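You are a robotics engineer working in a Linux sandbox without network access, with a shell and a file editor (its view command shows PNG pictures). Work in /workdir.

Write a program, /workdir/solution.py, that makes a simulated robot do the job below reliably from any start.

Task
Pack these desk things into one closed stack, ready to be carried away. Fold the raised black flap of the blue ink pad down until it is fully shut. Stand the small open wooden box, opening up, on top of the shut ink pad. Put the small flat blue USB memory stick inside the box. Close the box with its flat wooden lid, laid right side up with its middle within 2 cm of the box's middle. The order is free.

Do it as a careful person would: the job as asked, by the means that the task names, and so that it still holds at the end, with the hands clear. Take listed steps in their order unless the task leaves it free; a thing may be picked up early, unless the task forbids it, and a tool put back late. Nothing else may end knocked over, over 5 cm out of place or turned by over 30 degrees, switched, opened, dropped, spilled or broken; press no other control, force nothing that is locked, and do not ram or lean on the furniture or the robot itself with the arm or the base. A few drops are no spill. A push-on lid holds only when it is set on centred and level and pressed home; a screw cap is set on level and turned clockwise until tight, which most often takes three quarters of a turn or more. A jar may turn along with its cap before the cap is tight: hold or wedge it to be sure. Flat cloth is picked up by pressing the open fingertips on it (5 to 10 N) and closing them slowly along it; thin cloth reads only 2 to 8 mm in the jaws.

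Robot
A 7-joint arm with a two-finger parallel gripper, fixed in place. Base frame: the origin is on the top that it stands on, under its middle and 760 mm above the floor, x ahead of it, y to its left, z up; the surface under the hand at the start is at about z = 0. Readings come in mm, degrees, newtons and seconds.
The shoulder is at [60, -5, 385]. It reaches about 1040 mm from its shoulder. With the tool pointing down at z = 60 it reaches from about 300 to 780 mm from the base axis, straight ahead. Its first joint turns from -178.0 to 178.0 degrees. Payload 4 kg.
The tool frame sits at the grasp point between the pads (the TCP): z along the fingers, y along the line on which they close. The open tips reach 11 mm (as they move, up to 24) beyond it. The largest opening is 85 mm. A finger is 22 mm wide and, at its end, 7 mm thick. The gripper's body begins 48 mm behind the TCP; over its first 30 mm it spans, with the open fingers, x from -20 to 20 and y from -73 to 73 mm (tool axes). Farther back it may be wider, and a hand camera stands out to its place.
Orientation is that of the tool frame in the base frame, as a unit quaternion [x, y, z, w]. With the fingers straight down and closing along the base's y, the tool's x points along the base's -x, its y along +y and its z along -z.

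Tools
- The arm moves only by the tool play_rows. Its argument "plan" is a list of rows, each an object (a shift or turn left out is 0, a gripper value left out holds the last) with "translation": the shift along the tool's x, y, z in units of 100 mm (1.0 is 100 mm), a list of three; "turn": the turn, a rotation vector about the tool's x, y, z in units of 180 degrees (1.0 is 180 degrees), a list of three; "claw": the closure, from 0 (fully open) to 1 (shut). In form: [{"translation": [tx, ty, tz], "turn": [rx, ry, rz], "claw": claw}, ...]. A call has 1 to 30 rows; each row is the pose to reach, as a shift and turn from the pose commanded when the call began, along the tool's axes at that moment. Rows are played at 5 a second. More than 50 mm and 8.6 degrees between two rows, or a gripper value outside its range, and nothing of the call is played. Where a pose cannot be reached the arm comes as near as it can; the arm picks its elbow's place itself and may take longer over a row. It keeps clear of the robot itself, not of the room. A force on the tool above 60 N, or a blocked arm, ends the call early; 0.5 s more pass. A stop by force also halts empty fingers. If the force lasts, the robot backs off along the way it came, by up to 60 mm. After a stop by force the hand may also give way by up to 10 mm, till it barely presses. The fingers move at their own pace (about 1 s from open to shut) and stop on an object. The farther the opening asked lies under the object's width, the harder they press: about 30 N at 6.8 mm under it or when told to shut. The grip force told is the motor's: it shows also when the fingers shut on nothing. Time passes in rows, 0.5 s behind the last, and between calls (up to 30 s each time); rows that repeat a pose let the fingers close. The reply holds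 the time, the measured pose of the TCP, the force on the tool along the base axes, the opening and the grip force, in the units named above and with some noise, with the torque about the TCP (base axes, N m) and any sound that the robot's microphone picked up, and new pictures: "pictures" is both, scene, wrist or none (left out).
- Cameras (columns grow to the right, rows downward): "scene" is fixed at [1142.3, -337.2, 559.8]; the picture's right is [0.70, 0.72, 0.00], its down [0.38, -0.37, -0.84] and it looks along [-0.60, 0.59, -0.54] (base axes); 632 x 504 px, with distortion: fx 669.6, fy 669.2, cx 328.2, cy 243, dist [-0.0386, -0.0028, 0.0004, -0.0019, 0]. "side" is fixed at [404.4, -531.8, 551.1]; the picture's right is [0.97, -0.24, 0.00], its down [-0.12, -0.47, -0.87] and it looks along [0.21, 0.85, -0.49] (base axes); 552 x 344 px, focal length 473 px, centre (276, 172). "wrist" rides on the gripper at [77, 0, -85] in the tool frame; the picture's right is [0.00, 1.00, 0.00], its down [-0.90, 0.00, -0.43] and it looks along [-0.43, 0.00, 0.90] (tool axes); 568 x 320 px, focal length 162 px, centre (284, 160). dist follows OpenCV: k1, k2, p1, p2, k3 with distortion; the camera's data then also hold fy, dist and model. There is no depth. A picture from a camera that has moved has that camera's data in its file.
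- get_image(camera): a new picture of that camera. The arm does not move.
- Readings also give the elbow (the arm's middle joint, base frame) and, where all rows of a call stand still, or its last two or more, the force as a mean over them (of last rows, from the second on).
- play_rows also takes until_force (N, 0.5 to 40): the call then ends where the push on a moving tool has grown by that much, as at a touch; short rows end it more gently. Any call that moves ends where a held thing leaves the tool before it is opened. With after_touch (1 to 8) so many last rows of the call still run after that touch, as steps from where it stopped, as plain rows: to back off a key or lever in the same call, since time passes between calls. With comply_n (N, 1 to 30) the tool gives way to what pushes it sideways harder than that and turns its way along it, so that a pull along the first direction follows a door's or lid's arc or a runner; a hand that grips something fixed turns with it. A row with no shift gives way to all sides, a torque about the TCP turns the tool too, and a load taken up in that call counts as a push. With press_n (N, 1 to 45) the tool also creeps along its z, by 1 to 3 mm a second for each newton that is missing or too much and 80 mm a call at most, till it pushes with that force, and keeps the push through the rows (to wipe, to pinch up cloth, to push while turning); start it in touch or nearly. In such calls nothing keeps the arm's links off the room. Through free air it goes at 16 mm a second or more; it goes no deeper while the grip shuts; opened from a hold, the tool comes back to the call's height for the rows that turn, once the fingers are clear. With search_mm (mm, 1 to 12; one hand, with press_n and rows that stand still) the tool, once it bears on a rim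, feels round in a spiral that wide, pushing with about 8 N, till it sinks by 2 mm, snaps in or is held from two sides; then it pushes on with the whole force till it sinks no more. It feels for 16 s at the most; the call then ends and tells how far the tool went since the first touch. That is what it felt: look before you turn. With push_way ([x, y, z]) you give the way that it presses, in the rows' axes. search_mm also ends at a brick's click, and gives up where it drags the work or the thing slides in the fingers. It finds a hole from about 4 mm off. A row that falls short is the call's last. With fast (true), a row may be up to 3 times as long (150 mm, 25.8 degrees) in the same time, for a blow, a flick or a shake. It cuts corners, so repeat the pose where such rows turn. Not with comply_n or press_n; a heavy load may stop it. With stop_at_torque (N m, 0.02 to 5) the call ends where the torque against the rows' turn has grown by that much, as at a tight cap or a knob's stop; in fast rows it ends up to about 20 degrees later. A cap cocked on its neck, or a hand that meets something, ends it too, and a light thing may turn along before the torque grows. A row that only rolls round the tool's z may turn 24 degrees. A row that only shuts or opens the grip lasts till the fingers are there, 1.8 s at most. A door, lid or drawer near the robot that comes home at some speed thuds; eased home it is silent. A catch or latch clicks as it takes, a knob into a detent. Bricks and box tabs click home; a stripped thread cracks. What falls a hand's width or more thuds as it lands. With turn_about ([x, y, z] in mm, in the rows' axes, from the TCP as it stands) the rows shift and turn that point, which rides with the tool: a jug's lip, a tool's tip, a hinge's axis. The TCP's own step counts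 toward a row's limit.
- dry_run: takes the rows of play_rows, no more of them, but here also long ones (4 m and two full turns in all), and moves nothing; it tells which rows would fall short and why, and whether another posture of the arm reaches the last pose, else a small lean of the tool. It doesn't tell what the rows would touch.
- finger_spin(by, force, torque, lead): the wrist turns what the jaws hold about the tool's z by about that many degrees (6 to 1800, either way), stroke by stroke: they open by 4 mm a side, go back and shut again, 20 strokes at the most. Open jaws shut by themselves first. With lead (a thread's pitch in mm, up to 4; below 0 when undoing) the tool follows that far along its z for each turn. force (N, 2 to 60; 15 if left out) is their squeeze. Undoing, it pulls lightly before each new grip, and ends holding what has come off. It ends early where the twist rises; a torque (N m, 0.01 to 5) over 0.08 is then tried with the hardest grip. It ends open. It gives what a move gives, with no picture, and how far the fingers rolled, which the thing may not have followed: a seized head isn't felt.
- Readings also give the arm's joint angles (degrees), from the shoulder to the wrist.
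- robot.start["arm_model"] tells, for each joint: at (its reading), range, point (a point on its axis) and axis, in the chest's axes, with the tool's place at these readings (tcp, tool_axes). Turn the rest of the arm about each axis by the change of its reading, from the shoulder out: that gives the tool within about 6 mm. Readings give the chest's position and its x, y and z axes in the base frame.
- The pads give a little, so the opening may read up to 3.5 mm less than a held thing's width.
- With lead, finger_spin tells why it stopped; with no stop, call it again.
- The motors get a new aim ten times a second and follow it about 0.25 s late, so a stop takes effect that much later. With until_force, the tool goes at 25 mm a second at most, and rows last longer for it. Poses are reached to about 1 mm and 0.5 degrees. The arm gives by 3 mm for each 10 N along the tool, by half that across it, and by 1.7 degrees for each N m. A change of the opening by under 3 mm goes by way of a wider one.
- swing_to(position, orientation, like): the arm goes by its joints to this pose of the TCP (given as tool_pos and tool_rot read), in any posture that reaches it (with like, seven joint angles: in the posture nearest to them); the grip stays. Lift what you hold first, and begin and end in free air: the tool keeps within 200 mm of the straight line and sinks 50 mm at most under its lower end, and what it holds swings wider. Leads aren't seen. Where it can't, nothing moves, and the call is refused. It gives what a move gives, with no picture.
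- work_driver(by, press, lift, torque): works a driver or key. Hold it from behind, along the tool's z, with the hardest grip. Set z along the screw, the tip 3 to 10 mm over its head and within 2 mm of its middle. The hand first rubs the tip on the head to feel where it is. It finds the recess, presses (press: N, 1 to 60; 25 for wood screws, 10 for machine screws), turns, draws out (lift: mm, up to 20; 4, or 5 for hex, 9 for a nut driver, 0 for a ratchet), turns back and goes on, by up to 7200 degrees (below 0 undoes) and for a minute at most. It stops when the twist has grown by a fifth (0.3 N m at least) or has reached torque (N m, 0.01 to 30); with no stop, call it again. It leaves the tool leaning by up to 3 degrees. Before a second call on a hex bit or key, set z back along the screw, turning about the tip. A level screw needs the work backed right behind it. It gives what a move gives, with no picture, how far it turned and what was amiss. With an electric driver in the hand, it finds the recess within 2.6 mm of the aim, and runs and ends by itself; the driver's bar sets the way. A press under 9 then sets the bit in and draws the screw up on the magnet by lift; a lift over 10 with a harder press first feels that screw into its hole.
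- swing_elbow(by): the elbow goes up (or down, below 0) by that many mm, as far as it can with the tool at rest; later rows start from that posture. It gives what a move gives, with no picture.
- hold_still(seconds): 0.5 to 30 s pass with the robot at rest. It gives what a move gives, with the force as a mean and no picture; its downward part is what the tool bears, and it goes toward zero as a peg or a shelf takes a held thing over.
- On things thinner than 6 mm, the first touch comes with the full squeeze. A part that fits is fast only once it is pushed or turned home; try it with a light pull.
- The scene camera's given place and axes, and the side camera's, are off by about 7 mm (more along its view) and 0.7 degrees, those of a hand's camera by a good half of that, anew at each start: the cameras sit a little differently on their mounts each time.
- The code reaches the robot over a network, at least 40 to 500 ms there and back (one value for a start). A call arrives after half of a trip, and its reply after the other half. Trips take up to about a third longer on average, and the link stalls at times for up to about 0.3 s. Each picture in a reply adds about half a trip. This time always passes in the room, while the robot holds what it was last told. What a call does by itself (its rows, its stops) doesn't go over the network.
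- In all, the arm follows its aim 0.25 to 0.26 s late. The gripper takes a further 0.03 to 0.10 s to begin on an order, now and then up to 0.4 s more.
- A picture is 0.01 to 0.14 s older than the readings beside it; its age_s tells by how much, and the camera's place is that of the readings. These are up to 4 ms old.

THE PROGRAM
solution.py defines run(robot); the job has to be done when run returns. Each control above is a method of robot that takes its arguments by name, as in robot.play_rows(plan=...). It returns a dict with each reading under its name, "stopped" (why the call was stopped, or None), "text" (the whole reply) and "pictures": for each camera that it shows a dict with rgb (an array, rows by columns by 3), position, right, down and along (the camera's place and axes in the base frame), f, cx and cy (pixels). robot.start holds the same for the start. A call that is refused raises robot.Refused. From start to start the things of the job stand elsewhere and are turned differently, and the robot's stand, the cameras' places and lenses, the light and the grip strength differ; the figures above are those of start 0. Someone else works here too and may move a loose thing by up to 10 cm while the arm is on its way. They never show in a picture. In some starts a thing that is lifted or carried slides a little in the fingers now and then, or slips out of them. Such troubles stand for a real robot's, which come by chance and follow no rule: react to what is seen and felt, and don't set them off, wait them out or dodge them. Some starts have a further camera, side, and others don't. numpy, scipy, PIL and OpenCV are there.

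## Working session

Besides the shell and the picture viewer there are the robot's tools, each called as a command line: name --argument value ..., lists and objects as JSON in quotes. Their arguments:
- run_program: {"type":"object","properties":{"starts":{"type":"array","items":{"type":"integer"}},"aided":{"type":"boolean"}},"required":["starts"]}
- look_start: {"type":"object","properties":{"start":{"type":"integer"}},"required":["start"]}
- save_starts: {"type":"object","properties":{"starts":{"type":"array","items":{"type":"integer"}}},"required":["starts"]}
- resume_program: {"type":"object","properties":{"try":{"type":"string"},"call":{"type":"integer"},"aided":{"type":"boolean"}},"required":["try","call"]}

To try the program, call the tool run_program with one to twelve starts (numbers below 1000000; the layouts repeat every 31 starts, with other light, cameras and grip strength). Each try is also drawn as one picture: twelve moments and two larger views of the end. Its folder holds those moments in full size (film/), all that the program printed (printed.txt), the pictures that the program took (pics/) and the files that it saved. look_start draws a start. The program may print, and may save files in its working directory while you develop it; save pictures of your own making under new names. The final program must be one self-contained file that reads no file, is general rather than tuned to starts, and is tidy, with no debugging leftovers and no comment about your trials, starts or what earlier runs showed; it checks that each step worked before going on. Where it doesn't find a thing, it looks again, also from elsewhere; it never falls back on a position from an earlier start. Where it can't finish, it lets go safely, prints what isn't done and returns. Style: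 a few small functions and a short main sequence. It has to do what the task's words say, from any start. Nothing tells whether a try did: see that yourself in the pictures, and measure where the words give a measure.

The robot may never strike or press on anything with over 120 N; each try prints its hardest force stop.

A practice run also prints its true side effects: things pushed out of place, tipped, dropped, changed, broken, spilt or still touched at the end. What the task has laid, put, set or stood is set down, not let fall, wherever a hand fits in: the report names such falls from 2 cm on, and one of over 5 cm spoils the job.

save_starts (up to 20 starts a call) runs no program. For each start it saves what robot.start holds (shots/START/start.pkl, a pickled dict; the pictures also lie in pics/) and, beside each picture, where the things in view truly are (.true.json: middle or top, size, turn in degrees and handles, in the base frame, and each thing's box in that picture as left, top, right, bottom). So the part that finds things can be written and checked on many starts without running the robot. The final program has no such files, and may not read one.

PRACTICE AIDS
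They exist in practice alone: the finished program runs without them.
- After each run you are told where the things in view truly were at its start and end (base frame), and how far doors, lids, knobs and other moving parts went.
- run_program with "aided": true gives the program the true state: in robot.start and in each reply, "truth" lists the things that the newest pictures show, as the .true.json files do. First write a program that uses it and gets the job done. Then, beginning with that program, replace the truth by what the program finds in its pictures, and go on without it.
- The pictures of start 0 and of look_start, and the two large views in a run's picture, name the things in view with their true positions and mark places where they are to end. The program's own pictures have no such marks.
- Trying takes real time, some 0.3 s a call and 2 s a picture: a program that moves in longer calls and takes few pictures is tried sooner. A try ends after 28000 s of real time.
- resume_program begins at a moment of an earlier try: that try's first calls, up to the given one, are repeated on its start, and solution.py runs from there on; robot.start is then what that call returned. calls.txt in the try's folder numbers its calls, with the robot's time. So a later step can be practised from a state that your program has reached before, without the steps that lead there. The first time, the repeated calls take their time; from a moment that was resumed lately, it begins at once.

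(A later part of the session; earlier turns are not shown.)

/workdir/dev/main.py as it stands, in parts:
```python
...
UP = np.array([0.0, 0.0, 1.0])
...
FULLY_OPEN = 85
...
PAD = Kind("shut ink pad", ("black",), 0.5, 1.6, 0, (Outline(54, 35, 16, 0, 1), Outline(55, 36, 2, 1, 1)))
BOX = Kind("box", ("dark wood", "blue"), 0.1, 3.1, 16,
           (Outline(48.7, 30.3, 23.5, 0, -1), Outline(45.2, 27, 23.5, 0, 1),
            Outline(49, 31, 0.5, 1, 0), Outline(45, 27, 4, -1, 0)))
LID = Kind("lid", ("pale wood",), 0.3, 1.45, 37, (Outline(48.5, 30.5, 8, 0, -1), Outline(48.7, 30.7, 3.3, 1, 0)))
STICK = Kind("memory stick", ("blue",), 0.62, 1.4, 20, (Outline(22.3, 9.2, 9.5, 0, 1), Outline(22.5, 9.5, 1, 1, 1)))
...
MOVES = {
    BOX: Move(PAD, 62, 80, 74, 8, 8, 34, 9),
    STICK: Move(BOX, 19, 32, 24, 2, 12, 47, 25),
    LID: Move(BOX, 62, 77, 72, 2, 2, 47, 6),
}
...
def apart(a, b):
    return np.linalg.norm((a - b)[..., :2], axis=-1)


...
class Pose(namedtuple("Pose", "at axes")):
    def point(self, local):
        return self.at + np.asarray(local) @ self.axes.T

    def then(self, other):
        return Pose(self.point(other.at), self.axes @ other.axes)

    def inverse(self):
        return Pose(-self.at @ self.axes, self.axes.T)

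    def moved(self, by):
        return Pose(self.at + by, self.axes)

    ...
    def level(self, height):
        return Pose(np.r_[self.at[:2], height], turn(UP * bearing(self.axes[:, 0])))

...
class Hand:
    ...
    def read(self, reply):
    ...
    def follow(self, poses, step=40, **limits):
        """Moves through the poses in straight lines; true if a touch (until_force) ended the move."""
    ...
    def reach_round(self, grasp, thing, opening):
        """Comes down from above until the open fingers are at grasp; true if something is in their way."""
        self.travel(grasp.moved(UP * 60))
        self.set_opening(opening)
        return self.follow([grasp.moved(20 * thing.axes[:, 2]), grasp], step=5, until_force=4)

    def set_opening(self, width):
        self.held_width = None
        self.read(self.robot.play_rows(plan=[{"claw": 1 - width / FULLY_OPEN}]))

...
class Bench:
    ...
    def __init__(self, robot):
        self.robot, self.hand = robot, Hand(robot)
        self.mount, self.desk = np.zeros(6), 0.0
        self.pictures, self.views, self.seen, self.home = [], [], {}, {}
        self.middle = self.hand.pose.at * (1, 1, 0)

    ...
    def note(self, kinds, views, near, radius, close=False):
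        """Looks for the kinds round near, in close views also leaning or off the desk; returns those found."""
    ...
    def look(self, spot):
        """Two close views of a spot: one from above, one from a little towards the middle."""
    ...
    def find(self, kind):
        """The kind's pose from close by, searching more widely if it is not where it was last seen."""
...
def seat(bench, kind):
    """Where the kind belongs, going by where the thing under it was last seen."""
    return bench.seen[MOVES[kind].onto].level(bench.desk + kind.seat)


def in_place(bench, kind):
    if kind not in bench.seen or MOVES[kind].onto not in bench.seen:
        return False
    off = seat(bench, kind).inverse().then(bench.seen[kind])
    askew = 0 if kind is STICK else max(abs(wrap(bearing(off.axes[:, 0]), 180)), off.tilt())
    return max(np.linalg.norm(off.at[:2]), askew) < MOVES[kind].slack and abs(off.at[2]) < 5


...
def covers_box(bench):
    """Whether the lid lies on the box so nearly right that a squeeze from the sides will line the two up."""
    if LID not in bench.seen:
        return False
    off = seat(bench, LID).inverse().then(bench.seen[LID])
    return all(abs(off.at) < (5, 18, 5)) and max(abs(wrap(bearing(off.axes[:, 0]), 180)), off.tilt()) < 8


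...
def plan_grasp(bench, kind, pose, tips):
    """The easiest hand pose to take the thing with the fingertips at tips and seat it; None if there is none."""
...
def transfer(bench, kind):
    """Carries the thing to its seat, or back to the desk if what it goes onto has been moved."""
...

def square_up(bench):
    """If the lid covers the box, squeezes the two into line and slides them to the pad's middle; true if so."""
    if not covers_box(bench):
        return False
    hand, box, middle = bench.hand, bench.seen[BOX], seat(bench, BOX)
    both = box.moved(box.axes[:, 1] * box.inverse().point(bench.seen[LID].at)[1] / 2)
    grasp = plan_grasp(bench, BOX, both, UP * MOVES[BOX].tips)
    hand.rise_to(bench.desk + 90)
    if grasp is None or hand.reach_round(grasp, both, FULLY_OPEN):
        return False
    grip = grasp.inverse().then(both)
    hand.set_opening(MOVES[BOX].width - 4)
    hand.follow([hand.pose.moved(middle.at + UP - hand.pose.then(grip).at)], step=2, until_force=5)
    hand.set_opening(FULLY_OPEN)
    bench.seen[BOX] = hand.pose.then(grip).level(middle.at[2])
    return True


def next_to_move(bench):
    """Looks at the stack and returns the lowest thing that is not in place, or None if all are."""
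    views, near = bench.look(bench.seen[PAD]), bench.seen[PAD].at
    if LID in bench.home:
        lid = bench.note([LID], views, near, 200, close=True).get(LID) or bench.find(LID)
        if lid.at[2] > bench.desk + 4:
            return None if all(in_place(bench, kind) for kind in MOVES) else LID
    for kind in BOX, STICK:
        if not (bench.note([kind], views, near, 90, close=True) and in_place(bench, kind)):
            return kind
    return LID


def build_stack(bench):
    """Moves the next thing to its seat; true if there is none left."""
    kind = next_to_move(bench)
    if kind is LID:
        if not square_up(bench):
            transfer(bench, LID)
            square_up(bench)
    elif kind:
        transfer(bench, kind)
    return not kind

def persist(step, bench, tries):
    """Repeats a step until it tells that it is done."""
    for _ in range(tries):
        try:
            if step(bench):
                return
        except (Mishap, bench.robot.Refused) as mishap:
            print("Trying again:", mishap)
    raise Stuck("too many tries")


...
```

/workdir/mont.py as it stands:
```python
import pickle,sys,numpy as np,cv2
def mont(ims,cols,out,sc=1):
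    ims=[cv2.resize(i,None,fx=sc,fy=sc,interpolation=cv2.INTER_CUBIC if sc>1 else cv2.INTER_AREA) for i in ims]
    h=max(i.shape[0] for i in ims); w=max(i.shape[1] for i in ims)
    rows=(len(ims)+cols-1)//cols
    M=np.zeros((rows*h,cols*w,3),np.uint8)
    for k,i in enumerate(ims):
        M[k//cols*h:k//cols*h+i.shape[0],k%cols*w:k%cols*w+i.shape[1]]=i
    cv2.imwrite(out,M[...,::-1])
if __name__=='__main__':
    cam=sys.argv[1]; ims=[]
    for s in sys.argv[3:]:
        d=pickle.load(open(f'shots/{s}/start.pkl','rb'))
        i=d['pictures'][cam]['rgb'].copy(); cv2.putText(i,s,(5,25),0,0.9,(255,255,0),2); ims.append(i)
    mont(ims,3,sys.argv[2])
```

```bash
cd /workdir; python dev/rd.py runs/021_start* | grep -v FOLD | cut -c1-300 | sed 's/open[0-9?]* box.*cal\[/cal[/'
```

```text
runs/021_start107 cpu 68 lamp (67, 'module', 113.8) cal[1.5 1.0 -2.1 0.2 0.6 0.3] -0.3 open2 box2 memo1 lid3 k pad#6[-0.1 -0.2 -0.3] f0.04 f0.71 
  49 FLAP f0.80 felt 15.5 k pad#9- cal[1.5 1.0 -2.2 0.2 0.6 0.3] 0.0 k pad#11[-0.1 1.8 0.1] box#13- => box 
  100 HOLD box#15[-1.4 -0.5 0.0] c:box#16[-1.1 -0.2 0.3] DROP [423.0 22.0 20.0] tilt 0 #17 box#19- => box 
  143 HOLD lid#21[-1.5 -1.1 0.7] box#21[-1.6 0.2 -0.1] c:box#22[-1.7 -0.2 -0.1] _AIM c:pad#23[-0.1 2.2 -0.3] DOWN box#25[0.2 -1.8 -0.5] stick#25- => stick 
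  186 HOLD stick#27[-0.3 0.9 -0.7] c:ick#28[0.8 0.5 -0.5] DROP [380.0 55.0 5.0] tilt 90 #29 box#31[-0.2 -1.7 -0.5] stick#31- => stick 
  236 HOLD lid#33[-1.1 -1.5 0.3] stick#33[0.5 -0.2 0.6] lid#35[-1.1 -1.9 0.5] stick#35[0.4 -0.1 0.4] c:ick#36[-0.6 -0.1 1.4] HEARD(thud) STOP(stopped in row 3: the held thi) STOP(stopped in row 1: the held thi) box#38[-0.1 -1.8 -0.5] stick#38- => stick 
  292 HOLD lid#40[-1.0 -1.7 0.3] stick#40[0.2 1.3 0.5] lid#42[-1.1 -1.4 0.4] stick#42[-0.3 1.1 1.6] c:ick#43[1.2 1.6 -0.7] _AIM c:box#44[-0.0 -1.2 -0.3] DOWN box#46[0.5 -1.3 -0.2] stick#46[0.6 0.7 -0.6] => lid E_UP 
  351 HOLD lid#48[-1.0 -1.8 0.2] c:lid#49[0.4 -0.7 -0.2] STOP(stopped in row 1: the held thi) lid#53[-1.6 -1.2 -0.1] box#51[0.3 -1.2 -0.4] stick#51[0.6 0.7 -0.5] => lid E_UP 
  390 HOLD lid#55[-1.6 -1.3 -0.2] c:lid#56[-0.5 -0.6 0.3] _AIM c:box#57[0.5 -0.9 -0.1] DOWN RAISE ('the thing slipped out of the fingers') STOP(stopped in row 1: the held thi) lid#59[-1 0 -2 0 0 3] => None
runs/021_start123 cpu 82 lamp (30, 'upper', 90.4) cal[1.2 4.6 3.2 0.2 -0.2 -0.1] -40.8 open1 box1 memo1 lid1 k pad#6[0.7 -0.0 0.7] f0.64 f0.03 
  60 FLAP f0.89 felt -24.6 k pad#9- cal[1.1 4.8 3.0 0.2 -0.2 -0.1] -40.1 k pad#11[0.5 1.2 0.5] lid#13[0.1 -1.2 0.1] box#13- => box 
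  125 HOLD box#15[-0.3 -1.1 0.5] c:box#16- RAISE ('the box is not where it was') lid#18[0.2 -1.0 0.3] box#18- => box 
  156 HOLD box#20[-0.5 -1.1 0.2] box#22[-0.8 -1.3 0.3] c:box#23[-0.4 -1.0 0.3] DROP [648.0 285.0 -20.0] tilt 0 #24 box#26[1 -2 -8 0 0 0] => box 
  208 HOLD box#28[0 0 -1 0 2 0] c:box#29[0.6 -0.2 0.0] _AIM c:pad#30[0.3 2.2 0.1] DOWN lid#32[0.4 -1.5 -0.2] box#32[0.6 -1.6 0.0] lid#32[0.4 -1.5 -0.2] stick#32- => stick 
  257 HOLD stick#34[-1.0 0.3 -0.8] c:ick#35[-0.5 0.1 -0.0] DROP [669.0 311.0 -27.0] tilt 90 #36 lid#38[-0.3 -1.6 -0.4] box#38[0.4 -1.7 0.0] lid#38[-0.3 -1.6 -0.4] stick#38[0.7 -0.3 2.0] => stick 
  317 HOLD lid#40[-0.5 -1.0 -0.7] stick#40[0.8 -0.6 -0.3] c:ick#41[-0.1 -0.7 0.5] DROP [604.0 356.0 -35.0] tilt 90 #42 lid#44[0.8 -1.4 -0.1] box#44[0.6 -1.8 0.0] lid#44[0.8 -1.4 -0.1] stick#44[-3 6 8 1 0 90] => stick 
  366 HOLD lid#46[0.1 -0.7 -0.6] stick#46[-0.1 0.2 0.6] c:ick#47[-0.5 -0.4 0.9] _AIM c:box#48[0.4 -1.2 -0.0] DOWN lid#50[0.8 -1.0 0.1] box#50[0.2 -1.4 -0.0] lid#50[0.8 -1.0 0.1] stick#50[-0.8 -0.4 1.1] => lid E_UP 
  420 HOLD lid#52[0.0 -0.9 -0.0] c:lid#53[0.2 -0.5 0.1] NONE DRAG E_UP lid#55[0.3 -0.9 0.2] lid#55[0.3 -0.9 0.2] box#55[0.1 -1.1 0.0] lid#55[0.3 -0.9 0.2] stick#55[-0.9 -0.9 -0.4] => lid E_UP 
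  489 HOLD lid#57[-0.5 -0.9 -0.2] c:lid#58[-0.1 -0.3 0.1] _AIM c:box#59[-0.1 -1.2 0.3] DOWN SHOVE1/8 [681.0 199.0 1.0] tilt 0 #60 lid#62[0.3 -2.0 0.4] => lid E_UP lid#64[-0.4 -1.3 -0.2] => None
runs/021_start17 cpu 70 lamp (68, 'module', 111.3) cal[0.2 4.9 1.1 0.3 -0.2 0.1] 1.4 open2 box1 memo1 lid1 k pad#6[-0.0 -0.7 -0.6] f0.03 f0.91 
  47 FLAP f0.91 felt 15.5 k pad#9- cal[0.4 4.4 1.5 0.3 -0.2 0.1] -0.0 k pad#11[1.2 0.0 0.1] box#13- => box 
  100 HOLD box#15[-1.1 0.3 -0.2] c:box#16[-0.1 -0.1 -0.2] DROP [406.0 69.0 20.0] tilt 0 #17 box#19- => box 
  144 HOLD box#21[-7 2 -8 0 0 0] c:box#22[-3.7 0.3 0.1] _AIM c:pad#23[0.6 1.7 -0.3] DOWN box#25[-0.5 -1.0 -0.3] stick#25- => stick 
  198 HOLD stick#27[0.8 0.6 0.2] c:ick#28[2.1 0.5 -0.1] DROP [501.0 53.0 5.0] tilt 90 #29 box#31[-0.6 -1.3 0.0] stick#31- => stick 
  233 HOLD lid#33[-0.9 0.4 -0.0] stick#33[-1.6 -0.1 0.1] lid#35[-1.2 0.6 0.0] stick#35[-1.6 0.1 0.8] c:ick#36[-0.7 -0.0 0.3] DROP [389.0 54.0 13.0] tilt 90 #37 box#39[-1.0 -1.1 -0.1] stick#39- => stick 
  303 HOLD stick#41[-2 -3 -8 -1 0 90] c:ick#42[5.7 -1.1 -1.7] NONE DRAG box#44[-0.4 -1.1 0.1] stick#44- => stick 
  370 HOLD lid#46[-1.5 0.1 -0.4] stick#46[-1.0 -0.1 -0.1] c:ick#47[1.0 -0.5 -1.8] _AIM c:box#48[-0.3 -1.2 -0.3] DOWN box#50[-0.8 -1.1 0.4] stick#50[0.8 -0.3 0.4] => lid E_UP 
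  438 HOLD lid#52[-0.3 -0.2 -0.1] c:lid#53[-0.2 -0.2 -0.2] _AIM c:box#54[-0.9 -0.7 0.4] DOWN SHOVE1/-10 [457.0 287.0 41.0] tilt 0 #55 lid#57[1.7 0.2 -0.5] => lid E_UP lid#59[3 0 8 0 20 0] => lid E_UP 
  522 HOLD lid#61[2.7 0.3 0.1] c:lid#62[0.9 -0.5 0.2] _AIM c:box#63[-1.2 0.3 -0.1] DOWN E_UP lid#65[1.0 -0.1 -0.5] => None
runs/021_start24 cpu 67 lamp (93, 'module', 121.8) cal[-2.2 -0.8 3.7 -0.0 -0.4 -0.0] 0.2 open0 box1 memo0 lid1 k pad#6[0.3 -0.4 0.5] f0.92 f0.03 
  58 FLAP f0.88 HEARD(thud) felt 15.2 k pad#9- cal[-2.2 -0.9 3.8 0.0 -0.4 -0.0] -0.3 k pad#11[0.3 -0.3 0.5] box#13- => box 
  111 HOLD box#15[1.1 0.5 0.4] c:box#16[0.6 0.8 0.3] DROP [540.0 82.0 20.0] tilt 0 #17 box#19- => box 
  142 HOLD box#21[1 1 -1 0 3 0] c:box#22[0.5 0.9 0.2] _AIM c:pad#23[0.9 0.6 -0.0] DOWN box#25[0.9 0.2 0.1] stick#25- => stick 
  183 HOLD lid#27[-0.7 -1.7 0.3] stick#27[-0.5 0.3 -0.4] c:ick#28[1.0 -0.1 0.8] DROP [514.0 104.0 13.0] tilt 90 #29 box#31[1.0 0.2 -0.2] stick#31[-6 -1 -8 -1 0 90] => stick 
  218 HOLD lid#33[31.0 -1.9 -1.7] stick#33[0.8 0.3 0.3] c:ick#34[1.6 -0.1 0.3] DROP [501.0 118.0 13.0] tilt 90 #35 box#37[0.9 0.3 0.1] stick#37[7 0 -8 0 0 90] => stick 
  256 HOLD lid#39[-0.5 -1.3 0.3] stick#39[0.6 -0.3 -0.2] c:ick#40[-2.1 0.0 1.7] _AIM c:box#41[0.9 0.1 -0.0] DOWN box#43[0.8 0.4 0.0] stick#43[1.7 -0.6 0.3] => lid E_UP 
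  321 HOLD lid#45[-0.7 -1.7 0.2] c:lid#46[0.5 -1.1 0.1] _AIM c:box#47[1.2 0.6 0.1] DOWN SHOVE1/-11 [433.0 126.0 41.0] tilt 0 #48 lid#50[-1.4 0.4 -0.0] => lid E_UP lid#52[-1.8 0.0 -0.4] => None
runs/021_start4 cpu 73 lamp (96, 'module', 145.7) cal[1.0 3.8 1.8 0.3 0.3 0.2] -0.3 open0 box0 memo0 lid1 k pad#6[0.9 -0.5 0.4] f0.12 f0.90 
  67 FLAP f0.94 HEARD(thud) felt 15.6 k pad#9- cal[1.0 3.9 1.7 0.3 0.3 0.2] 0.1 k pad#11[1.3 -0.6 0.3] box#13- => box 
  129 HOLD box#15[0.2 -0.2 0.4] c:box#16[-0.1 0.1 0.5] DROP [413.0 28.0 20.0] tilt 0 #17 box#19- => box 
  187 HOLD box#21[-1 0 0 0 0 0] c:box#22[-1.1 -0.0 0.2] _AIM c:pad#23[1.2 -0.2 0.1] DOWN box#25[0.6 0.6 0.2] stick#25[-0.3 -0.2 -2.3] => stick 
  243 HOLD stick#27[1.1 -0.3 -0.2] c:ick#28[2.1 -0.3 0.4] NONE DRAG box#30[0.4 0.7 0.1] stick#30[1.6 1.0 -3.5] => stick 
  311 HOLD stick#32[1.3 0.1 -0.3] c:ick#33[2.4 0.2 -0.3] DROP [424.0 46.0 13.0] tilt 90 #34 box#36[0.7 0.9 -0.0] stick#36- => stick 
  358 HOLD lid#38[-0.5 -0.4 -0.0] stick#38[1.7 -0.7 0.5] c:ick#39[2.3 -0.9 1.9] DROP [396.0 31.0 13.0] tilt 90 #40 box#42[0.6 0.8 -0.1] stick#42- => stick 
  403 HOLD lid#44[-0.9 -0.2 0.1] stick#44[1.7 -0.8 -0.7] c:ick#45[2.9 -0.6 1.3] _AIM c:box#46[0.8 0.2 -0.3] DOWN box#48[0.0 0.1 -0.0] stick#48[2.4 -0.1 0.2] => lid E_UP 
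  477 HOLD lid#50[0.0 -1.0 0.4] c:lid#51[0.4 -0.5 0.4] _AIM c:box#52[0.4 -0.9 -0.2] DOWN SHOVE1/-9 [568.0 128.0 41.0] tilt 0 #53 lid#55[0.2 0.4 -0.5] => lid E_UP lid#57[0.5 -0.1 -0.2] => None
```

```bash
cd /workdir && python - <<'EOF'
p='dev/main.py'
s=open(p).read()
def rep(old,new):
    global s
    assert s.count(old)==1,old
    s=s.replace(old,new)
a=s.index("def square_up("); b=s.index("def persist(")
s=s[:a]+'''def square_up(bench):
    """Squeezes the lid and the box into line and, if they stand off the pad's middle, sets the two on it."""
    hand, box, middle = bench.hand, bench.seen[BOX], seat(bench, BOX)
    both = box.moved(box.axes[:, 1] * box.inverse().point(bench.seen[LID].at)[1] / 2)
    grasp = plan_grasp(bench, BOX, both, UP * MOVES[BOX].tips)
    if grasp is None or hand.reach_round(grasp, both, FULLY_OPEN):
        return
    grip = grasp.inverse().then(both)
    try:
        hand.set_opening(MOVES[BOX].width - 4)
        if apart(both.at, middle.at) > 4:
            goal = grasp.moved(middle.at - both.at)
            hand.follow([hand.pose.moved(4 * UP), goal.moved(4 * UP), goal.moved(-2 * UP)], step=2, until_force=3)
        bench.seen[BOX] = hand.pose.then(grip).level(middle.at[2])
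    finally:
        hand.set_opening(FULLY_OPEN)


def next_to_move(bench):
    """Looks at the stack and returns the lowest thing that is not in place, or None if all are."""
    views, near = bench.look(bench.seen[PAD]), bench.seen[PAD].at
    if LID in bench.home:
        lid = bench.note([LID], views, near, 200, close=True).get(LID) or bench.find(LID)
        if lid.at[2] > bench.desk + 4:
            return None if bench.squared and in_place(bench, BOX) and in_place(bench, LID) else LID
    for kind in BOX, STICK:
        if not (bench.note([kind], views, near, 90, close=True) and in_place(bench, kind)):
            return kind
    return LID


def build_stack(bench):
    """Moves the next thing to its seat, or squares up the lid that has been laid on; true if nothing is left."""
    kind = next_to_move(bench)
    bench.squared = kind is LID and not bench.squared and covers_box(bench)
    if bench.squared:
        square_up(bench)
    elif kind:
        transfer(bench, kind)
    return not kind


'''+s[b:]
rep('''        self.mount, self.desk = np.zeros(6), 0.0
''','''        self.mount, self.desk, self.squared = np.zeros(6), 0.0, False
''')
rep('''    if LID not in bench.seen:
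        return False
    off = seat(bench, LID)''','''    if LID not in bench.home:
        return False
    off = seat(bench, LID)''')
open(p,'w').write(s)
EOF
cat dev/main.py dev/hook.py > solution.py; python -c "import solution"; awk 'length>120' dev/main.py
```

```text
(no output)
```

run_program --starts '[124,125,126,127,130,132,133,134,139,144]' --aided true

```text
start 124: the program ran to its end; ended at 428 s after 278 calls; force stops 0; side effects: none; picture: runs/022_start124/film.png
truly, at the start (base frame, mm): ink pad lid middle [646.0, 166.0, 41.0], turned to 110.1 degrees (shut 0.0, open 180.0); wooden card box middle [865.0, 193.0, 12.0], turned 145.0 degrees; ink pad middle [700.0, 173.0, 7.0], turned 97.0 degrees; blue memory stick middle [770.0, 42.0, 5.0], turned 0.0 degrees; wooden lid middle [587.0, 75.0, 4.0], turned 0.0 degrees; spray bottle trigger middle [555.0, 487.0, 180.0], turned to -0.0 degrees (shut 0.0, open 20.0); spray bottle middle [525.0, 495.0, 112.0], turned 165.0 degrees; battery pack middle [450.0, 420.0, 28.0], turned 10.0 degrees; battery pack middle [460.0, 350.0, 28.0], turned 0.0 degrees; lid middle [620.0, 530.0, 210.0], turned 0.0 degrees; battery charger middle [370.0, 400.0, 17.0], turned 0.0 degrees; water bottle middle [620.0, 530.0, 107.0], turned 0.0 degrees; orange memory stick middle [270.0, 308.0, 5.0], turned 20.0 degrees; pen middle [265.0, 485.0, 5.0], turned 17.0 degrees; backup key middle [176.0, 368.0, 30.0], slid to -0.0 (shut 0.0, open 2.0); battery charger lead middle [371.0, 560.0, -17.0]
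truly, at the end (base frame, mm): ink pad lid middle [701.0, 173.0, 14.0], turned to -0.0 degrees (shut 0.0, open 180.0); wooden card box middle [701.0, 173.0, 28.0], turned 97.0 degrees; ink pad middle [701.0, 173.0, 7.0], turned 97.0 degrees; blue memory stick middle [701.0, 176.0, 25.0], turned 7.0 degrees; wooden lid middle [701.0, 172.0, 41.0], turned 96.0 degrees; microfibre cloth middle [727.0, 419.0, 3.0]; sponge middle [1010.0, 175.0, 16.0]; battery pack middle [460.0, 350.0, 28.0], turned 0.0 degrees; spray bottle trigger middle [555.0, 487.0, 180.0], turned to -0.0 degrees (shut 0.0, open 20.0); battery pack middle [450.0, 420.0, 28.0], turned 10.0 degrees; water bottle middle [620.0, 530.0, 107.0], turned 0.0 degrees; spray bottle middle [525.0, 495.0, 112.0], turned 165.0 degrees; lid middle [620.0, 530.0, 210.0], turned 0.0 degrees; cordless desk lamp middle [940.0, 451.0, 228.0], turned 0.0 degrees; battery charger middle [370.0, 400.0, 17.0], turned 0.0 degrees; keyboard middle [280.0, 185.0, 13.0], turned 1.0 degrees
truly, parts that move: ink pad lid turns from 0 (shut) to 180 (open) degrees: 110.1 at the start, -0 to 110.1 on the way, -0 at the end; spray bottle trigger turns from 0 (shut) to 20 (open) degrees: -0 at the start, -0 to -0 on the way, -0 at the end; backup key slides from 0 (shut) to 2 (open) mm: -0 at the start, -0 to -0 on the way, -0 at the end; desk lamp switch slides from 0 (shut) to 2 (open) mm: -0 at the start, -0 to -0 on the way, -0 at the end
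The stack is packed.

start 125: the program ran to its end; ended at 314 s after 233 calls; force stops 0; side effects: none; picture: runs/022_start125/film.png
truly, at the start (base frame, mm): ink pad lid middle [682.0, 139.0, 1.0], turned to 110.1 degrees (shut 0.0, open 180.0); wooden card box middle [478.0, 79.0, -28.0], turned -13.0 degrees; ink pad middle [628.0, 147.0, -33.0], turned -98.0 degrees; blue memory stick middle [480.0, 308.0, -35.0], turned -180.0 degrees; wooden lid middle [553.0, 336.0, -36.0], turned -180.0 degrees; sponge middle [240.0, 175.0, -24.0]
truly, at the end (base frame, mm): ink pad lid middle [628.0, 147.0, -26.0], turned to -0.0 degrees (shut 0.0, open 180.0); wooden card box middle [624.0, 147.0, -12.0], turned 82.0 degrees; ink pad middle [628.0, 147.0, -33.0], turned -98.0 degrees; blue memory stick middle [621.0, 144.0, -15.0], turned 171.0 degrees; wooden lid middle [624.0, 147.0, 1.0], turned -98.0 degrees; battery pack middle [790.0, 0.0, -12.0], turned -180.0 degrees; microfibre cloth middle [523.0, -69.0, -37.0]; battery pack middle [800.0, -70.0, -12.0], turned -170.0 degrees; spray bottle trigger middle [695.0, -137.0, 140.0], turned to -0.0 degrees (shut 0.0, open 20.0); spray bottle middle [725.0, -145.0, 72.0], turned -15.0 degrees; water bottle middle [630.0, -180.0, 67.0], turned -180.0 degrees; battery charger middle [880.0, -50.0, -23.0], turned 180.0 degrees; lid middle [630.0, -180.0, 170.0], turned 180.0 degrees; keyboard middle [970.0, 165.0, -27.0], turned -179.0 degrees; orange memory stick middle [980.0, 42.0, -35.0], turned -160.0 degrees; sponge middle [240.0, 175.0, -24.0]
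truly, parts that move: ink pad lid turns from 0 (shut) to 180 (open) degrees: 110.1 at the start, -0 to 110.1 on the way, -0 at the end; spray bottle trigger turns from 0 (shut) to 20 (open) degrees: -0 at the start, -0 to -0 on the way, -0 at the end; desk lamp switch slides from 0 (shut) to 2 (open) mm: -0 at the start, -0 to -0 on the way, -0 at the end
Trying again: the thing slipped out of the fingers
Trying again: the thing slipped out of the fingers
The stack is packed.

start 126: the program ran to its end; ended at 293 s after 185 calls; force stops 0; side effects: none; picture: runs/022_start126/film.png
truly, at the start (base frame, mm): ink pad lid middle [351.0, 502.0, 41.0], turned to 110.1 degrees (shut 0.0, open 180.0); wooden card box middle [395.0, 682.0, 12.0], turned -61.0 degrees; ink pad middle [303.0, 529.0, 7.0], turned -119.0 degrees; blue memory stick middle [515.0, 574.0, 5.0], turned 45.0 degrees; wooden lid middle [552.0, 467.0, 4.0], turned 45.0 degrees; backup key middle [-136.0, 385.0, 30.0], slid to -0.0 (shut 0.0, open 2.0); battery charger middle [-21.0, 544.0, 17.0], turned 45.0 degrees; orange memory stick middle [-27.0, 409.0, 5.0], turned 65.0 degrees; backup hub middle [-148.0, 361.0, 14.0], turned 45.0 degrees; spray bottle trigger middle [48.0, 737.0, 180.0], turned to -0.0 degrees (shut 0.0, open 20.0); pen middle [-155.0, 530.0, 5.0], turned 62.0 degrees; battery pack middle [21.0, 615.0, 28.0], turned 55.0 degrees; battery pack middle [78.0, 573.0, 28.0], turned 45.0 degrees; keyboard middle [67.0, 329.0, 13.0], turned 46.0 degrees; spray bottle middle [21.0, 721.0, 112.0], turned -150.0 degrees; spare valve middle [-304.0, 417.0, 57.0], turned 45.0 degrees
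truly, at the end (base frame, mm): ink pad lid middle [302.0, 529.0, 14.0], turned to -0.0 degrees (shut 0.0, open 180.0); wooden card box middle [302.0, 531.0, 28.0], turned -119.0 degrees; ink pad middle [302.0, 529.0, 7.0], turned -119.0 degrees; blue memory stick middle [304.0, 534.0, 25.0], turned -27.0 degrees; wooden lid middle [301.0, 531.0, 41.0], turned 61.0 degrees; battery pack middle [78.0, 573.0, 28.0], turned 45.0 degrees; battery pack middle [21.0, 615.0, 28.0], turned 55.0 degrees; keyboard middle [67.0, 329.0, 13.0], turned 46.0 degrees; microfibre cloth middle [218.0, 810.0, 3.0]; battery charger middle [-21.0, 544.0, 17.0], turned 45.0 degrees; spray bottle trigger middle [48.0, 737.0, 180.0], turned to -0.0 degrees (shut 0.0, open 20.0); spray bottle middle [21.0, 721.0, 112.0], turned -150.0 degrees; orange memory stick middle [-27.0, 409.0, 5.0], turned 65.0 degrees; water bottle middle [64.0, 813.0, 107.0], turned 45.0 degrees; lid middle [64.0, 813.0, 210.0], turned 45.0 degrees; sponge middle [591.0, 838.0, 16.0]
truly, parts that move: ink pad lid turns from 0 (shut) to 180 (open) degrees: 110.1 at the start, -0 to 110.1 on the way, -0 at the end; backup key slides from 0 (shut) to 2 (open) mm: -0 at the start, -0 to -0 on the way, -0 at the end; spray bottle trigger turns from 0 (shut) to 20 (open) degrees: -0 at the start, -0 to -0 on the way, -0 at the end; desk lamp switch slides from 0 (shut) to 2 (open) mm: -0 at the start, -0 to -0 on the way, -0 at the end
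The stack is packed.

start 127: the program ran to its end; ended at 388 s after 243 calls; force stops 0; side effects: none; picture: runs/022_start127/film.png
truly, at the start (base frame, mm): ink pad lid middle [552.0, 136.0, 41.0], turned to 110.1 degrees (shut 0.0, open 180.0); wooden card box middle [662.0, 195.0, 12.0], turned 142.0 degrees; ink pad middle [499.0, 149.0, 7.0], turned -104.0 degrees; blue memory stick middle [620.0, 92.0, 5.0], turned 0.0 degrees; wooden lid middle [537.0, 36.0, 4.0], turned 0.0 degrees
truly, at the end (base frame, mm): ink pad lid middle [498.0, 149.0, 14.0], turned to -0.0 degrees (shut 0.0, open 180.0); wooden card box middle [501.0, 149.0, 28.0], turned -104.0 degrees; ink pad middle [498.0, 149.0, 7.0], turned -104.0 degrees; blue memory stick middle [496.0, 153.0, 25.0], turned -24.0 degrees; wooden lid middle [501.0, 148.0, 41.0], turned 76.0 degrees; battery pack middle [310.0, 400.0, 28.0], turned 0.0 degrees; microfibre cloth middle [577.0, 469.0, 3.0]; sponge middle [860.0, 225.0, 16.0]; keyboard middle [130.0, 235.0, 13.0], turned 1.0 degrees; battery pack middle [300.0, 470.0, 28.0], turned 10.0 degrees; spray bottle trigger middle [405.0, 537.0, 180.0], turned to -0.0 degrees (shut 0.0, open 20.0); battery charger middle [220.0, 450.0, 17.0], turned 0.0 degrees; spray bottle middle [375.0, 545.0, 112.0], turned 165.0 degrees; orange memory stick middle [120.0, 358.0, 5.0], turned 20.0 degrees; water bottle middle [470.0, 580.0, 107.0], turned 0.0 degrees
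truly, parts that move: ink pad lid turns from 0 (shut) to 180 (open) degrees: 110.1 at the start, -0 to 110.1 on the way, -0 at the end; spray bottle trigger turns from 0 (shut) to 20 (open) degrees: -0 at the start, -0 to -0 on the way, -0 at the end; desk lamp switch slides from 0 (shut) to 2 (open) mm: -0 at the start, -0 to -0 on the way, -0 at the end
Trying again: the thing slipped out of the fingers
Trying again: the thing slipped out of the fingers
Trying again: the thing slipped out of the fingers
The stack is packed.

start 130: the program ran to its end; ended at 392 s after 263 calls; force stops 0; side effects: none; picture: runs/022_start130/film.png
truly, at the start (base frame, mm): ink pad lid middle [646.0, 232.0, 1.0], turned to 110.1 degrees (shut 0.0, open 180.0); wooden card box middle [483.0, 151.0, -28.0], turned -149.0 degrees; ink pad middle [669.0, 182.0, -33.0], turned 24.0 degrees; blue memory stick middle [480.0, 308.0, -35.0], turned -180.0 degrees; wooden lid middle [707.0, 283.0, -36.0], turned -180.0 degrees; spray bottle trigger middle [695.0, -137.0, 140.0], turned to -0.0 degrees (shut 0.0, open 20.0); lid middle [630.0, -180.0, 170.0], turned 180.0 degrees; microfibre cloth middle [523.0, -69.0, -37.0]; water bottle middle [630.0, -180.0, 67.0], turned -180.0 degrees; battery pack middle [790.0, 0.0, -12.0], turned -180.0 degrees; cordless desk lamp middle [310.0, -101.0, 188.0], turned 180.0 degrees; sponge middle [240.0, 175.0, -24.0]; spray bottle middle [725.0, -145.0, 72.0], turned -15.0 degrees; desk mains plug middle [520.0, -288.0, 130.0], turned -180.0 degrees; battery pack middle [800.0, -70.0, -12.0], turned -170.0 degrees
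truly, at the end (base frame, mm): ink pad lid middle [669.0, 177.0, -26.0], turned to -0.0 degrees (shut 0.0, open 180.0); wooden card box middle [669.0, 181.0, -12.0], turned -158.0 degrees; ink pad middle [669.0, 177.0, -33.0], turned 22.0 degrees; blue memory stick middle [662.0, 181.0, -15.0], turned 111.0 degrees; wooden lid middle [668.0, 181.0, 1.0], turned -158.0 degrees; battery pack middle [790.0, 0.0, -12.0], turned -180.0 degrees; battery pack middle [800.0, -70.0, -12.0], turned -170.0 degrees; microfibre cloth middle [523.0, -69.0, -37.0]; spray bottle trigger middle [695.0, -137.0, 140.0], turned to -0.0 degrees (shut 0.0, open 20.0); battery charger middle [880.0, -50.0, -23.0], turned 180.0 degrees; keyboard middle [970.0, 165.0, -27.0], turned -179.0 degrees; spray bottle middle [725.0, -145.0, 72.0], turned -15.0 degrees; water bottle middle [630.0, -180.0, 67.0], turned -180.0 degrees; orange memory stick middle [980.0, 42.0, -35.0], turned -160.0 degrees; lid middle [630.0, -180.0, 170.0], turned 180.0 degrees; sponge middle [240.0, 175.0, -24.0]
truly, parts that move: ink pad lid turns from 0 (shut) to 180 (open) degrees: 110.1 at the start, -0 to 110.1 on the way, -0 at the end; spray bottle trigger turns from 0 (shut) to 20 (open) degrees: -0 at the start, -0 to -0 on the way, -0 at the end; desk lamp switch slides from 0 (shut) to 2 (open) mm: -0 at the start, -0 to -0 on the way, -0 at the end
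Trying again: the lid is not where it was
The stack is packed.

start 132: the program ran to its end; ended at 399 s after 293 calls; force stops 0; side effects: none; picture: runs/022_start132/film.png
truly, at the start (base frame, mm): ink pad lid middle [681.0, 217.0, 41.0], turned to 110.1 degrees (shut 0.0, open 180.0); wooden card box middle [768.0, 333.0, 12.0], turned -17.0 degrees; ink pad middle [627.0, 228.0, 7.0], turned -102.0 degrees; blue memory stick middle [820.0, 92.0, 5.0], turned 0.0 degrees; wooden lid middle [536.0, 108.0, 4.0], turned 0.0 degrees; battery charger middle [420.0, 450.0, 17.0], turned 0.0 degrees; spray bottle trigger middle [605.0, 537.0, 180.0], turned to -0.0 degrees (shut 0.0, open 20.0); battery pack middle [510.0, 400.0, 28.0], turned 0.0 degrees; battery pack middle [500.0, 470.0, 28.0], turned 10.0 degrees; spray bottle middle [575.0, 545.0, 112.0], turned 165.0 degrees; orange memory stick middle [320.0, 358.0, 5.0], turned 20.0 degrees; backup key middle [226.0, 418.0, 30.0], slid to -0.0 (shut 0.0, open 2.0); pen middle [315.0, 535.0, 5.0], turned 17.0 degrees; keyboard middle [330.0, 235.0, 13.0], turned 1.0 degrees; lid middle [670.0, 580.0, 210.0], turned 0.0 degrees; backup hub middle [200.0, 410.0, 14.0], turned 0.0 degrees
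truly, at the end (base frame, mm): ink pad lid middle [626.0, 228.0, 14.0], turned to -0.0 degrees (shut 0.0, open 180.0); wooden card box middle [628.0, 228.0, 28.0], turned 78.0 degrees; ink pad middle [626.0, 228.0, 7.0], turned -102.0 degrees; blue memory stick middle [629.0, 232.0, 25.0], turned 168.0 degrees; wooden lid middle [628.0, 228.0, 41.0], turned 78.0 degrees; battery pack middle [510.0, 400.0, 28.0], turned 0.0 degrees; battery pack middle [500.0, 470.0, 28.0], turned 10.0 degrees; keyboard middle [330.0, 235.0, 13.0], turned 1.0 degrees; microfibre cloth middle [777.0, 469.0, 3.0]; battery charger middle [420.0, 450.0, 17.0], turned 0.0 degrees; spray bottle trigger middle [605.0, 537.0, 180.0], turned to -0.0 degrees (shut 0.0, open 20.0); spray bottle middle [575.0, 545.0, 112.0], turned 165.0 degrees; orange memory stick middle [320.0, 358.0, 5.0], turned 20.0 degrees; water bottle middle [670.0, 580.0, 107.0], turned 0.0 degrees; lid middle [670.0, 580.0, 210.0], turned 0.0 degrees; sponge middle [1060.0, 225.0, 16.0]
truly, parts that move: ink pad lid turns from 0 (shut) to 180 (open) degrees: 110.1 at the start, -0 to 110.1 on the way, -0 at the end; spray bottle trigger turns from 0 (shut) to 20 (open) degrees: -0 at the start, -0 to -0 on the way, -0 at the end; backup key slides from 0 (shut) to 2 (open) mm: -0 at the start, -0 to -0 on the way, -0 at the end; desk lamp switch slides from 0 (shut) to 2 (open) mm: -0 at the start, -0 to -0 on the way, -0 at the end
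Trying again: the box is not where it was
The stack is packed.

start 133: the program ran to its end; ended at 328 s after 234 calls; force stops 0; side effects: none; picture: runs/022_start133/film.png
truly, at the start (base frame, mm): ink pad lid middle [667.0, 196.0, 41.0], turned to 110.1 degrees (shut 0.0, open 180.0); wooden card box middle [830.0, 217.0, 12.0], turned 173.0 degrees; ink pad middle [645.0, 246.0, 7.0], turned -157.0 degrees; blue memory stick middle [820.0, 92.0, 5.0], turned 0.0 degrees; wooden lid middle [784.0, 10.0, 4.0], turned 0.0 degrees
truly, at the end (base frame, mm): ink pad lid middle [645.0, 246.0, 14.0], turned to -0.0 degrees (shut 0.0, open 180.0); wooden card box middle [646.0, 248.0, 28.0], turned -157.0 degrees; ink pad middle [645.0, 246.0, 7.0], turned -157.0 degrees; blue memory stick middle [650.0, 249.0, 25.0], turned -65.0 degrees; wooden lid middle [647.0, 248.0, 41.0], turned 23.0 degrees; battery pack middle [510.0, 400.0, 28.0], turned 0.0 degrees; battery pack middle [500.0, 470.0, 28.0], turned 10.0 degrees; microfibre cloth middle [777.0, 469.0, 3.0]; spray bottle trigger middle [605.0, 537.0, 180.0], turned to -0.0 degrees (shut 0.0, open 20.0); battery charger middle [420.0, 450.0, 17.0], turned 0.0 degrees; spray bottle middle [575.0, 545.0, 112.0], turned 165.0 degrees; keyboard middle [330.0, 235.0, 13.0], turned 1.0 degrees; water bottle middle [670.0, 580.0, 107.0], turned 0.0 degrees; orange memory stick middle [320.0, 358.0, 5.0], turned 20.0 degrees; sponge middle [1060.0, 225.0, 16.0]; battery charger lead middle [421.0, 610.0, -17.0]
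truly, parts that move: ink pad lid turns from 0 (shut) to 180 (open) degrees: 110.1 at the start, -0 to 110.1 on the way, -0 at the end; spray bottle trigger turns from 0 (shut) to 20 (open) degrees: -0 at the start, -0 to -0 on the way, -0 at the end
The stack is packed.

start 134: the program ran to its end; ended at 441 s after 327 calls; force stops 0; side effects: none; picture: runs/022_start134/film.png
truly, at the start (base frame, mm): ink pad lid middle [772.0, 51.0, 41.0], turned to 110.1 degrees (shut 0.0, open 180.0); wooden card box middle [833.0, 268.0, 12.0], turned -16.0 degrees; ink pad middle [724.0, 76.0, 7.0], turned -118.0 degrees; blue memory stick middle [820.0, 92.0, 5.0], turned 0.0 degrees; wooden lid middle [539.0, 21.0, 4.0], turned 0.0 degrees
truly, at the end (base frame, mm): ink pad lid middle [724.0, 76.0, 14.0], turned to -0.0 degrees (shut 0.0, open 180.0); wooden card box middle [722.0, 76.0, 28.0], turned 63.0 degrees; ink pad middle [724.0, 76.0, 7.0], turned -118.0 degrees; blue memory stick middle [724.0, 80.0, 25.0], turned -27.0 degrees; wooden lid middle [721.0, 76.0, 41.0], turned 62.0 degrees; sponge middle [1060.0, 225.0, 16.0]; battery pack middle [510.0, 400.0, 28.0], turned 0.0 degrees; keyboard middle [330.0, 235.0, 13.0], turned 1.0 degrees; microfibre cloth middle [777.0, 469.0, 3.0]
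truly, parts that move: ink pad lid turns from 0 (shut) to 180 (open) degrees: 110.1 at the start, -0 to 110.1 on the way, -0 at the end; spray bottle trigger turns from 0 (shut) to 20 (open) degrees: -0 at the start, -0 to -0 on the way, -0 at the end; desk lamp switch slides from 0 (shut) to 2 (open) mm: -0 at the start, -0 to -0 on the way, -0 at the end
Trying again: the box is not where it was
Trying again: the thing slipped out of the fingers
Trying again: the thing slipped out of the fingers
Trying again: the thing slipped out of the fingers
Trying again: the thing slipped out of the fingers
The stack is packed.

start 139: the program ran to its end; ended at 245 s after 185 calls; force stops 0; side effects: none; picture: runs/022_start139/film.png
truly, at the start (base frame, mm): ink pad lid middle [518.0, 237.0, 41.0], turned to 110.1 degrees (shut 0.0, open 180.0); wooden card box middle [706.0, 260.0, 12.0], turned 168.0 degrees; ink pad middle [477.0, 273.0, 7.0], turned -131.0 degrees; blue memory stick middle [620.0, 92.0, 5.0], turned 0.0 degrees; wooden lid middle [344.0, 77.0, 4.0], turned 0.0 degrees; spray bottle trigger middle [405.0, 537.0, 180.0], turned to -0.0 degrees (shut 0.0, open 20.0); lid middle [470.0, 580.0, 210.0], turned 0.0 degrees; spray bottle middle [375.0, 545.0, 112.0], turned 165.0 degrees; battery pack middle [310.0, 400.0, 28.0], turned 0.0 degrees; water bottle middle [470.0, 580.0, 107.0], turned 0.0 degrees; battery pack middle [300.0, 470.0, 28.0], turned 10.0 degrees; battery charger middle [220.0, 450.0, 17.0], turned 0.0 degrees; microfibre cloth middle [577.0, 469.0, 3.0]; desk mains plug middle [580.0, 688.0, 170.0], turned 0.0 degrees; orange memory stick middle [120.0, 358.0, 5.0], turned 20.0 degrees; battery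 charger lead middle [221.0, 610.0, -17.0]
truly, at the end (base frame, mm): ink pad lid middle [477.0, 274.0, 14.0], turned to -0.0 degrees (shut 0.0, open 180.0); wooden card box middle [477.0, 272.0, 28.0], turned -131.0 degrees; ink pad middle [477.0, 274.0, 7.0], turned -131.0 degrees; blue memory stick middle [480.0, 276.0, 25.0], turned -42.0 degrees; wooden lid middle [478.0, 273.0, 41.0], turned 49.0 degrees; battery pack middle [310.0, 400.0, 28.0], turned 0.0 degrees; microfibre cloth middle [577.0, 469.0, 3.0]; battery pack middle [300.0, 470.0, 28.0], turned 10.0 degrees; spray bottle trigger middle [405.0, 537.0, 180.0], turned to -0.0 degrees (shut 0.0, open 20.0); spray bottle middle [375.0, 545.0, 112.0], turned 165.0 degrees; water bottle middle [470.0, 580.0, 107.0], turned 0.0 degrees; battery charger middle [220.0, 450.0, 17.0], turned 0.0 degrees; lid middle [470.0, 580.0, 210.0], turned 0.0 degrees; keyboard middle [130.0, 235.0, 13.0], turned 1.0 degrees; orange memory stick middle [120.0, 358.0, 5.0], turned 20.0 degrees; sponge middle [860.0, 225.0, 16.0]
truly, parts that move: ink pad lid turns from 0 (shut) to 180 (open) degrees: 110.1 at the start, -0 to 110.1 on the way, -0 at the end; spray bottle trigger turns from 0 (shut) to 20 (open) degrees: -0 at the start, -0 to -0 on the way, -0 at the end
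The stack is packed.

start 144: the program ran to its end; ended at 299 s after 202 calls; force stops 0; side effects: none; picture: runs/022_start144/film.png
truly, at the start (base frame, mm): ink pad lid middle [626.0, 189.0, 1.0], turned to 110.1 degrees (shut 0.0, open 180.0); wooden card box middle [539.0, 166.0, -28.0], turned -131.0 degrees; ink pad middle [677.0, 210.0, -33.0], turned 112.0 degrees; blue memory stick middle [480.0, 308.0, -35.0], turned 180.0 degrees; wooden lid middle [782.0, 348.0, -36.0], turned 180.0 degrees; sponge middle [240.0, 175.0, -24.0]
truly, at the end (base frame, mm): ink pad lid middle [678.0, 210.0, -26.0], turned to -0.0 degrees (shut 0.0, open 180.0); wooden card box middle [677.0, 210.0, -12.0], turned 111.0 degrees; ink pad middle [678.0, 210.0, -33.0], turned 112.0 degrees; blue memory stick middle [675.0, 215.0, -15.0], turned 19.0 degrees; wooden lid middle [675.0, 211.0, 1.0], turned 111.0 degrees; battery pack middle [790.0, 0.0, -12.0], turned 180.0 degrees; keyboard middle [970.0, 165.0, -27.0], turned -179.0 degrees; battery pack middle [800.0, -70.0, -12.0], turned -170.0 degrees; microfibre cloth middle [523.0, -69.0, -37.0]; battery charger middle [880.0, -50.0, -23.0], turned 180.0 degrees; spray bottle trigger middle [695.0, -137.0, 140.0], turned to -0.0 degrees (shut 0.0, open 20.0); orange memory stick middle [980.0, 41.0, -35.0], turned -160.0 degrees; spray bottle middle [725.0, -145.0, 72.0], turned -15.0 degrees; water bottle middle [630.0, -180.0, 67.0], turned 180.0 degrees; lid middle [630.0, -180.0, 170.0], turned 180.0 degrees; sponge middle [240.0, 175.0, -24.0]
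truly, parts that move: ink pad lid turns from 0 (shut) to 180 (open) degrees: 110.1 at the start, -0 to 110.1 on the way, -0 at the end; spray bottle trigger turns from 0 (shut) to 20 (open) degrees: -0 at the start, -0 to -0 on the way, -0 at the end; desk lamp switch slides from 0 (shut) to 2 (open) mm: -0 at the start, -0 to -0 on the way, -0 at the end
The stack is packed.
```

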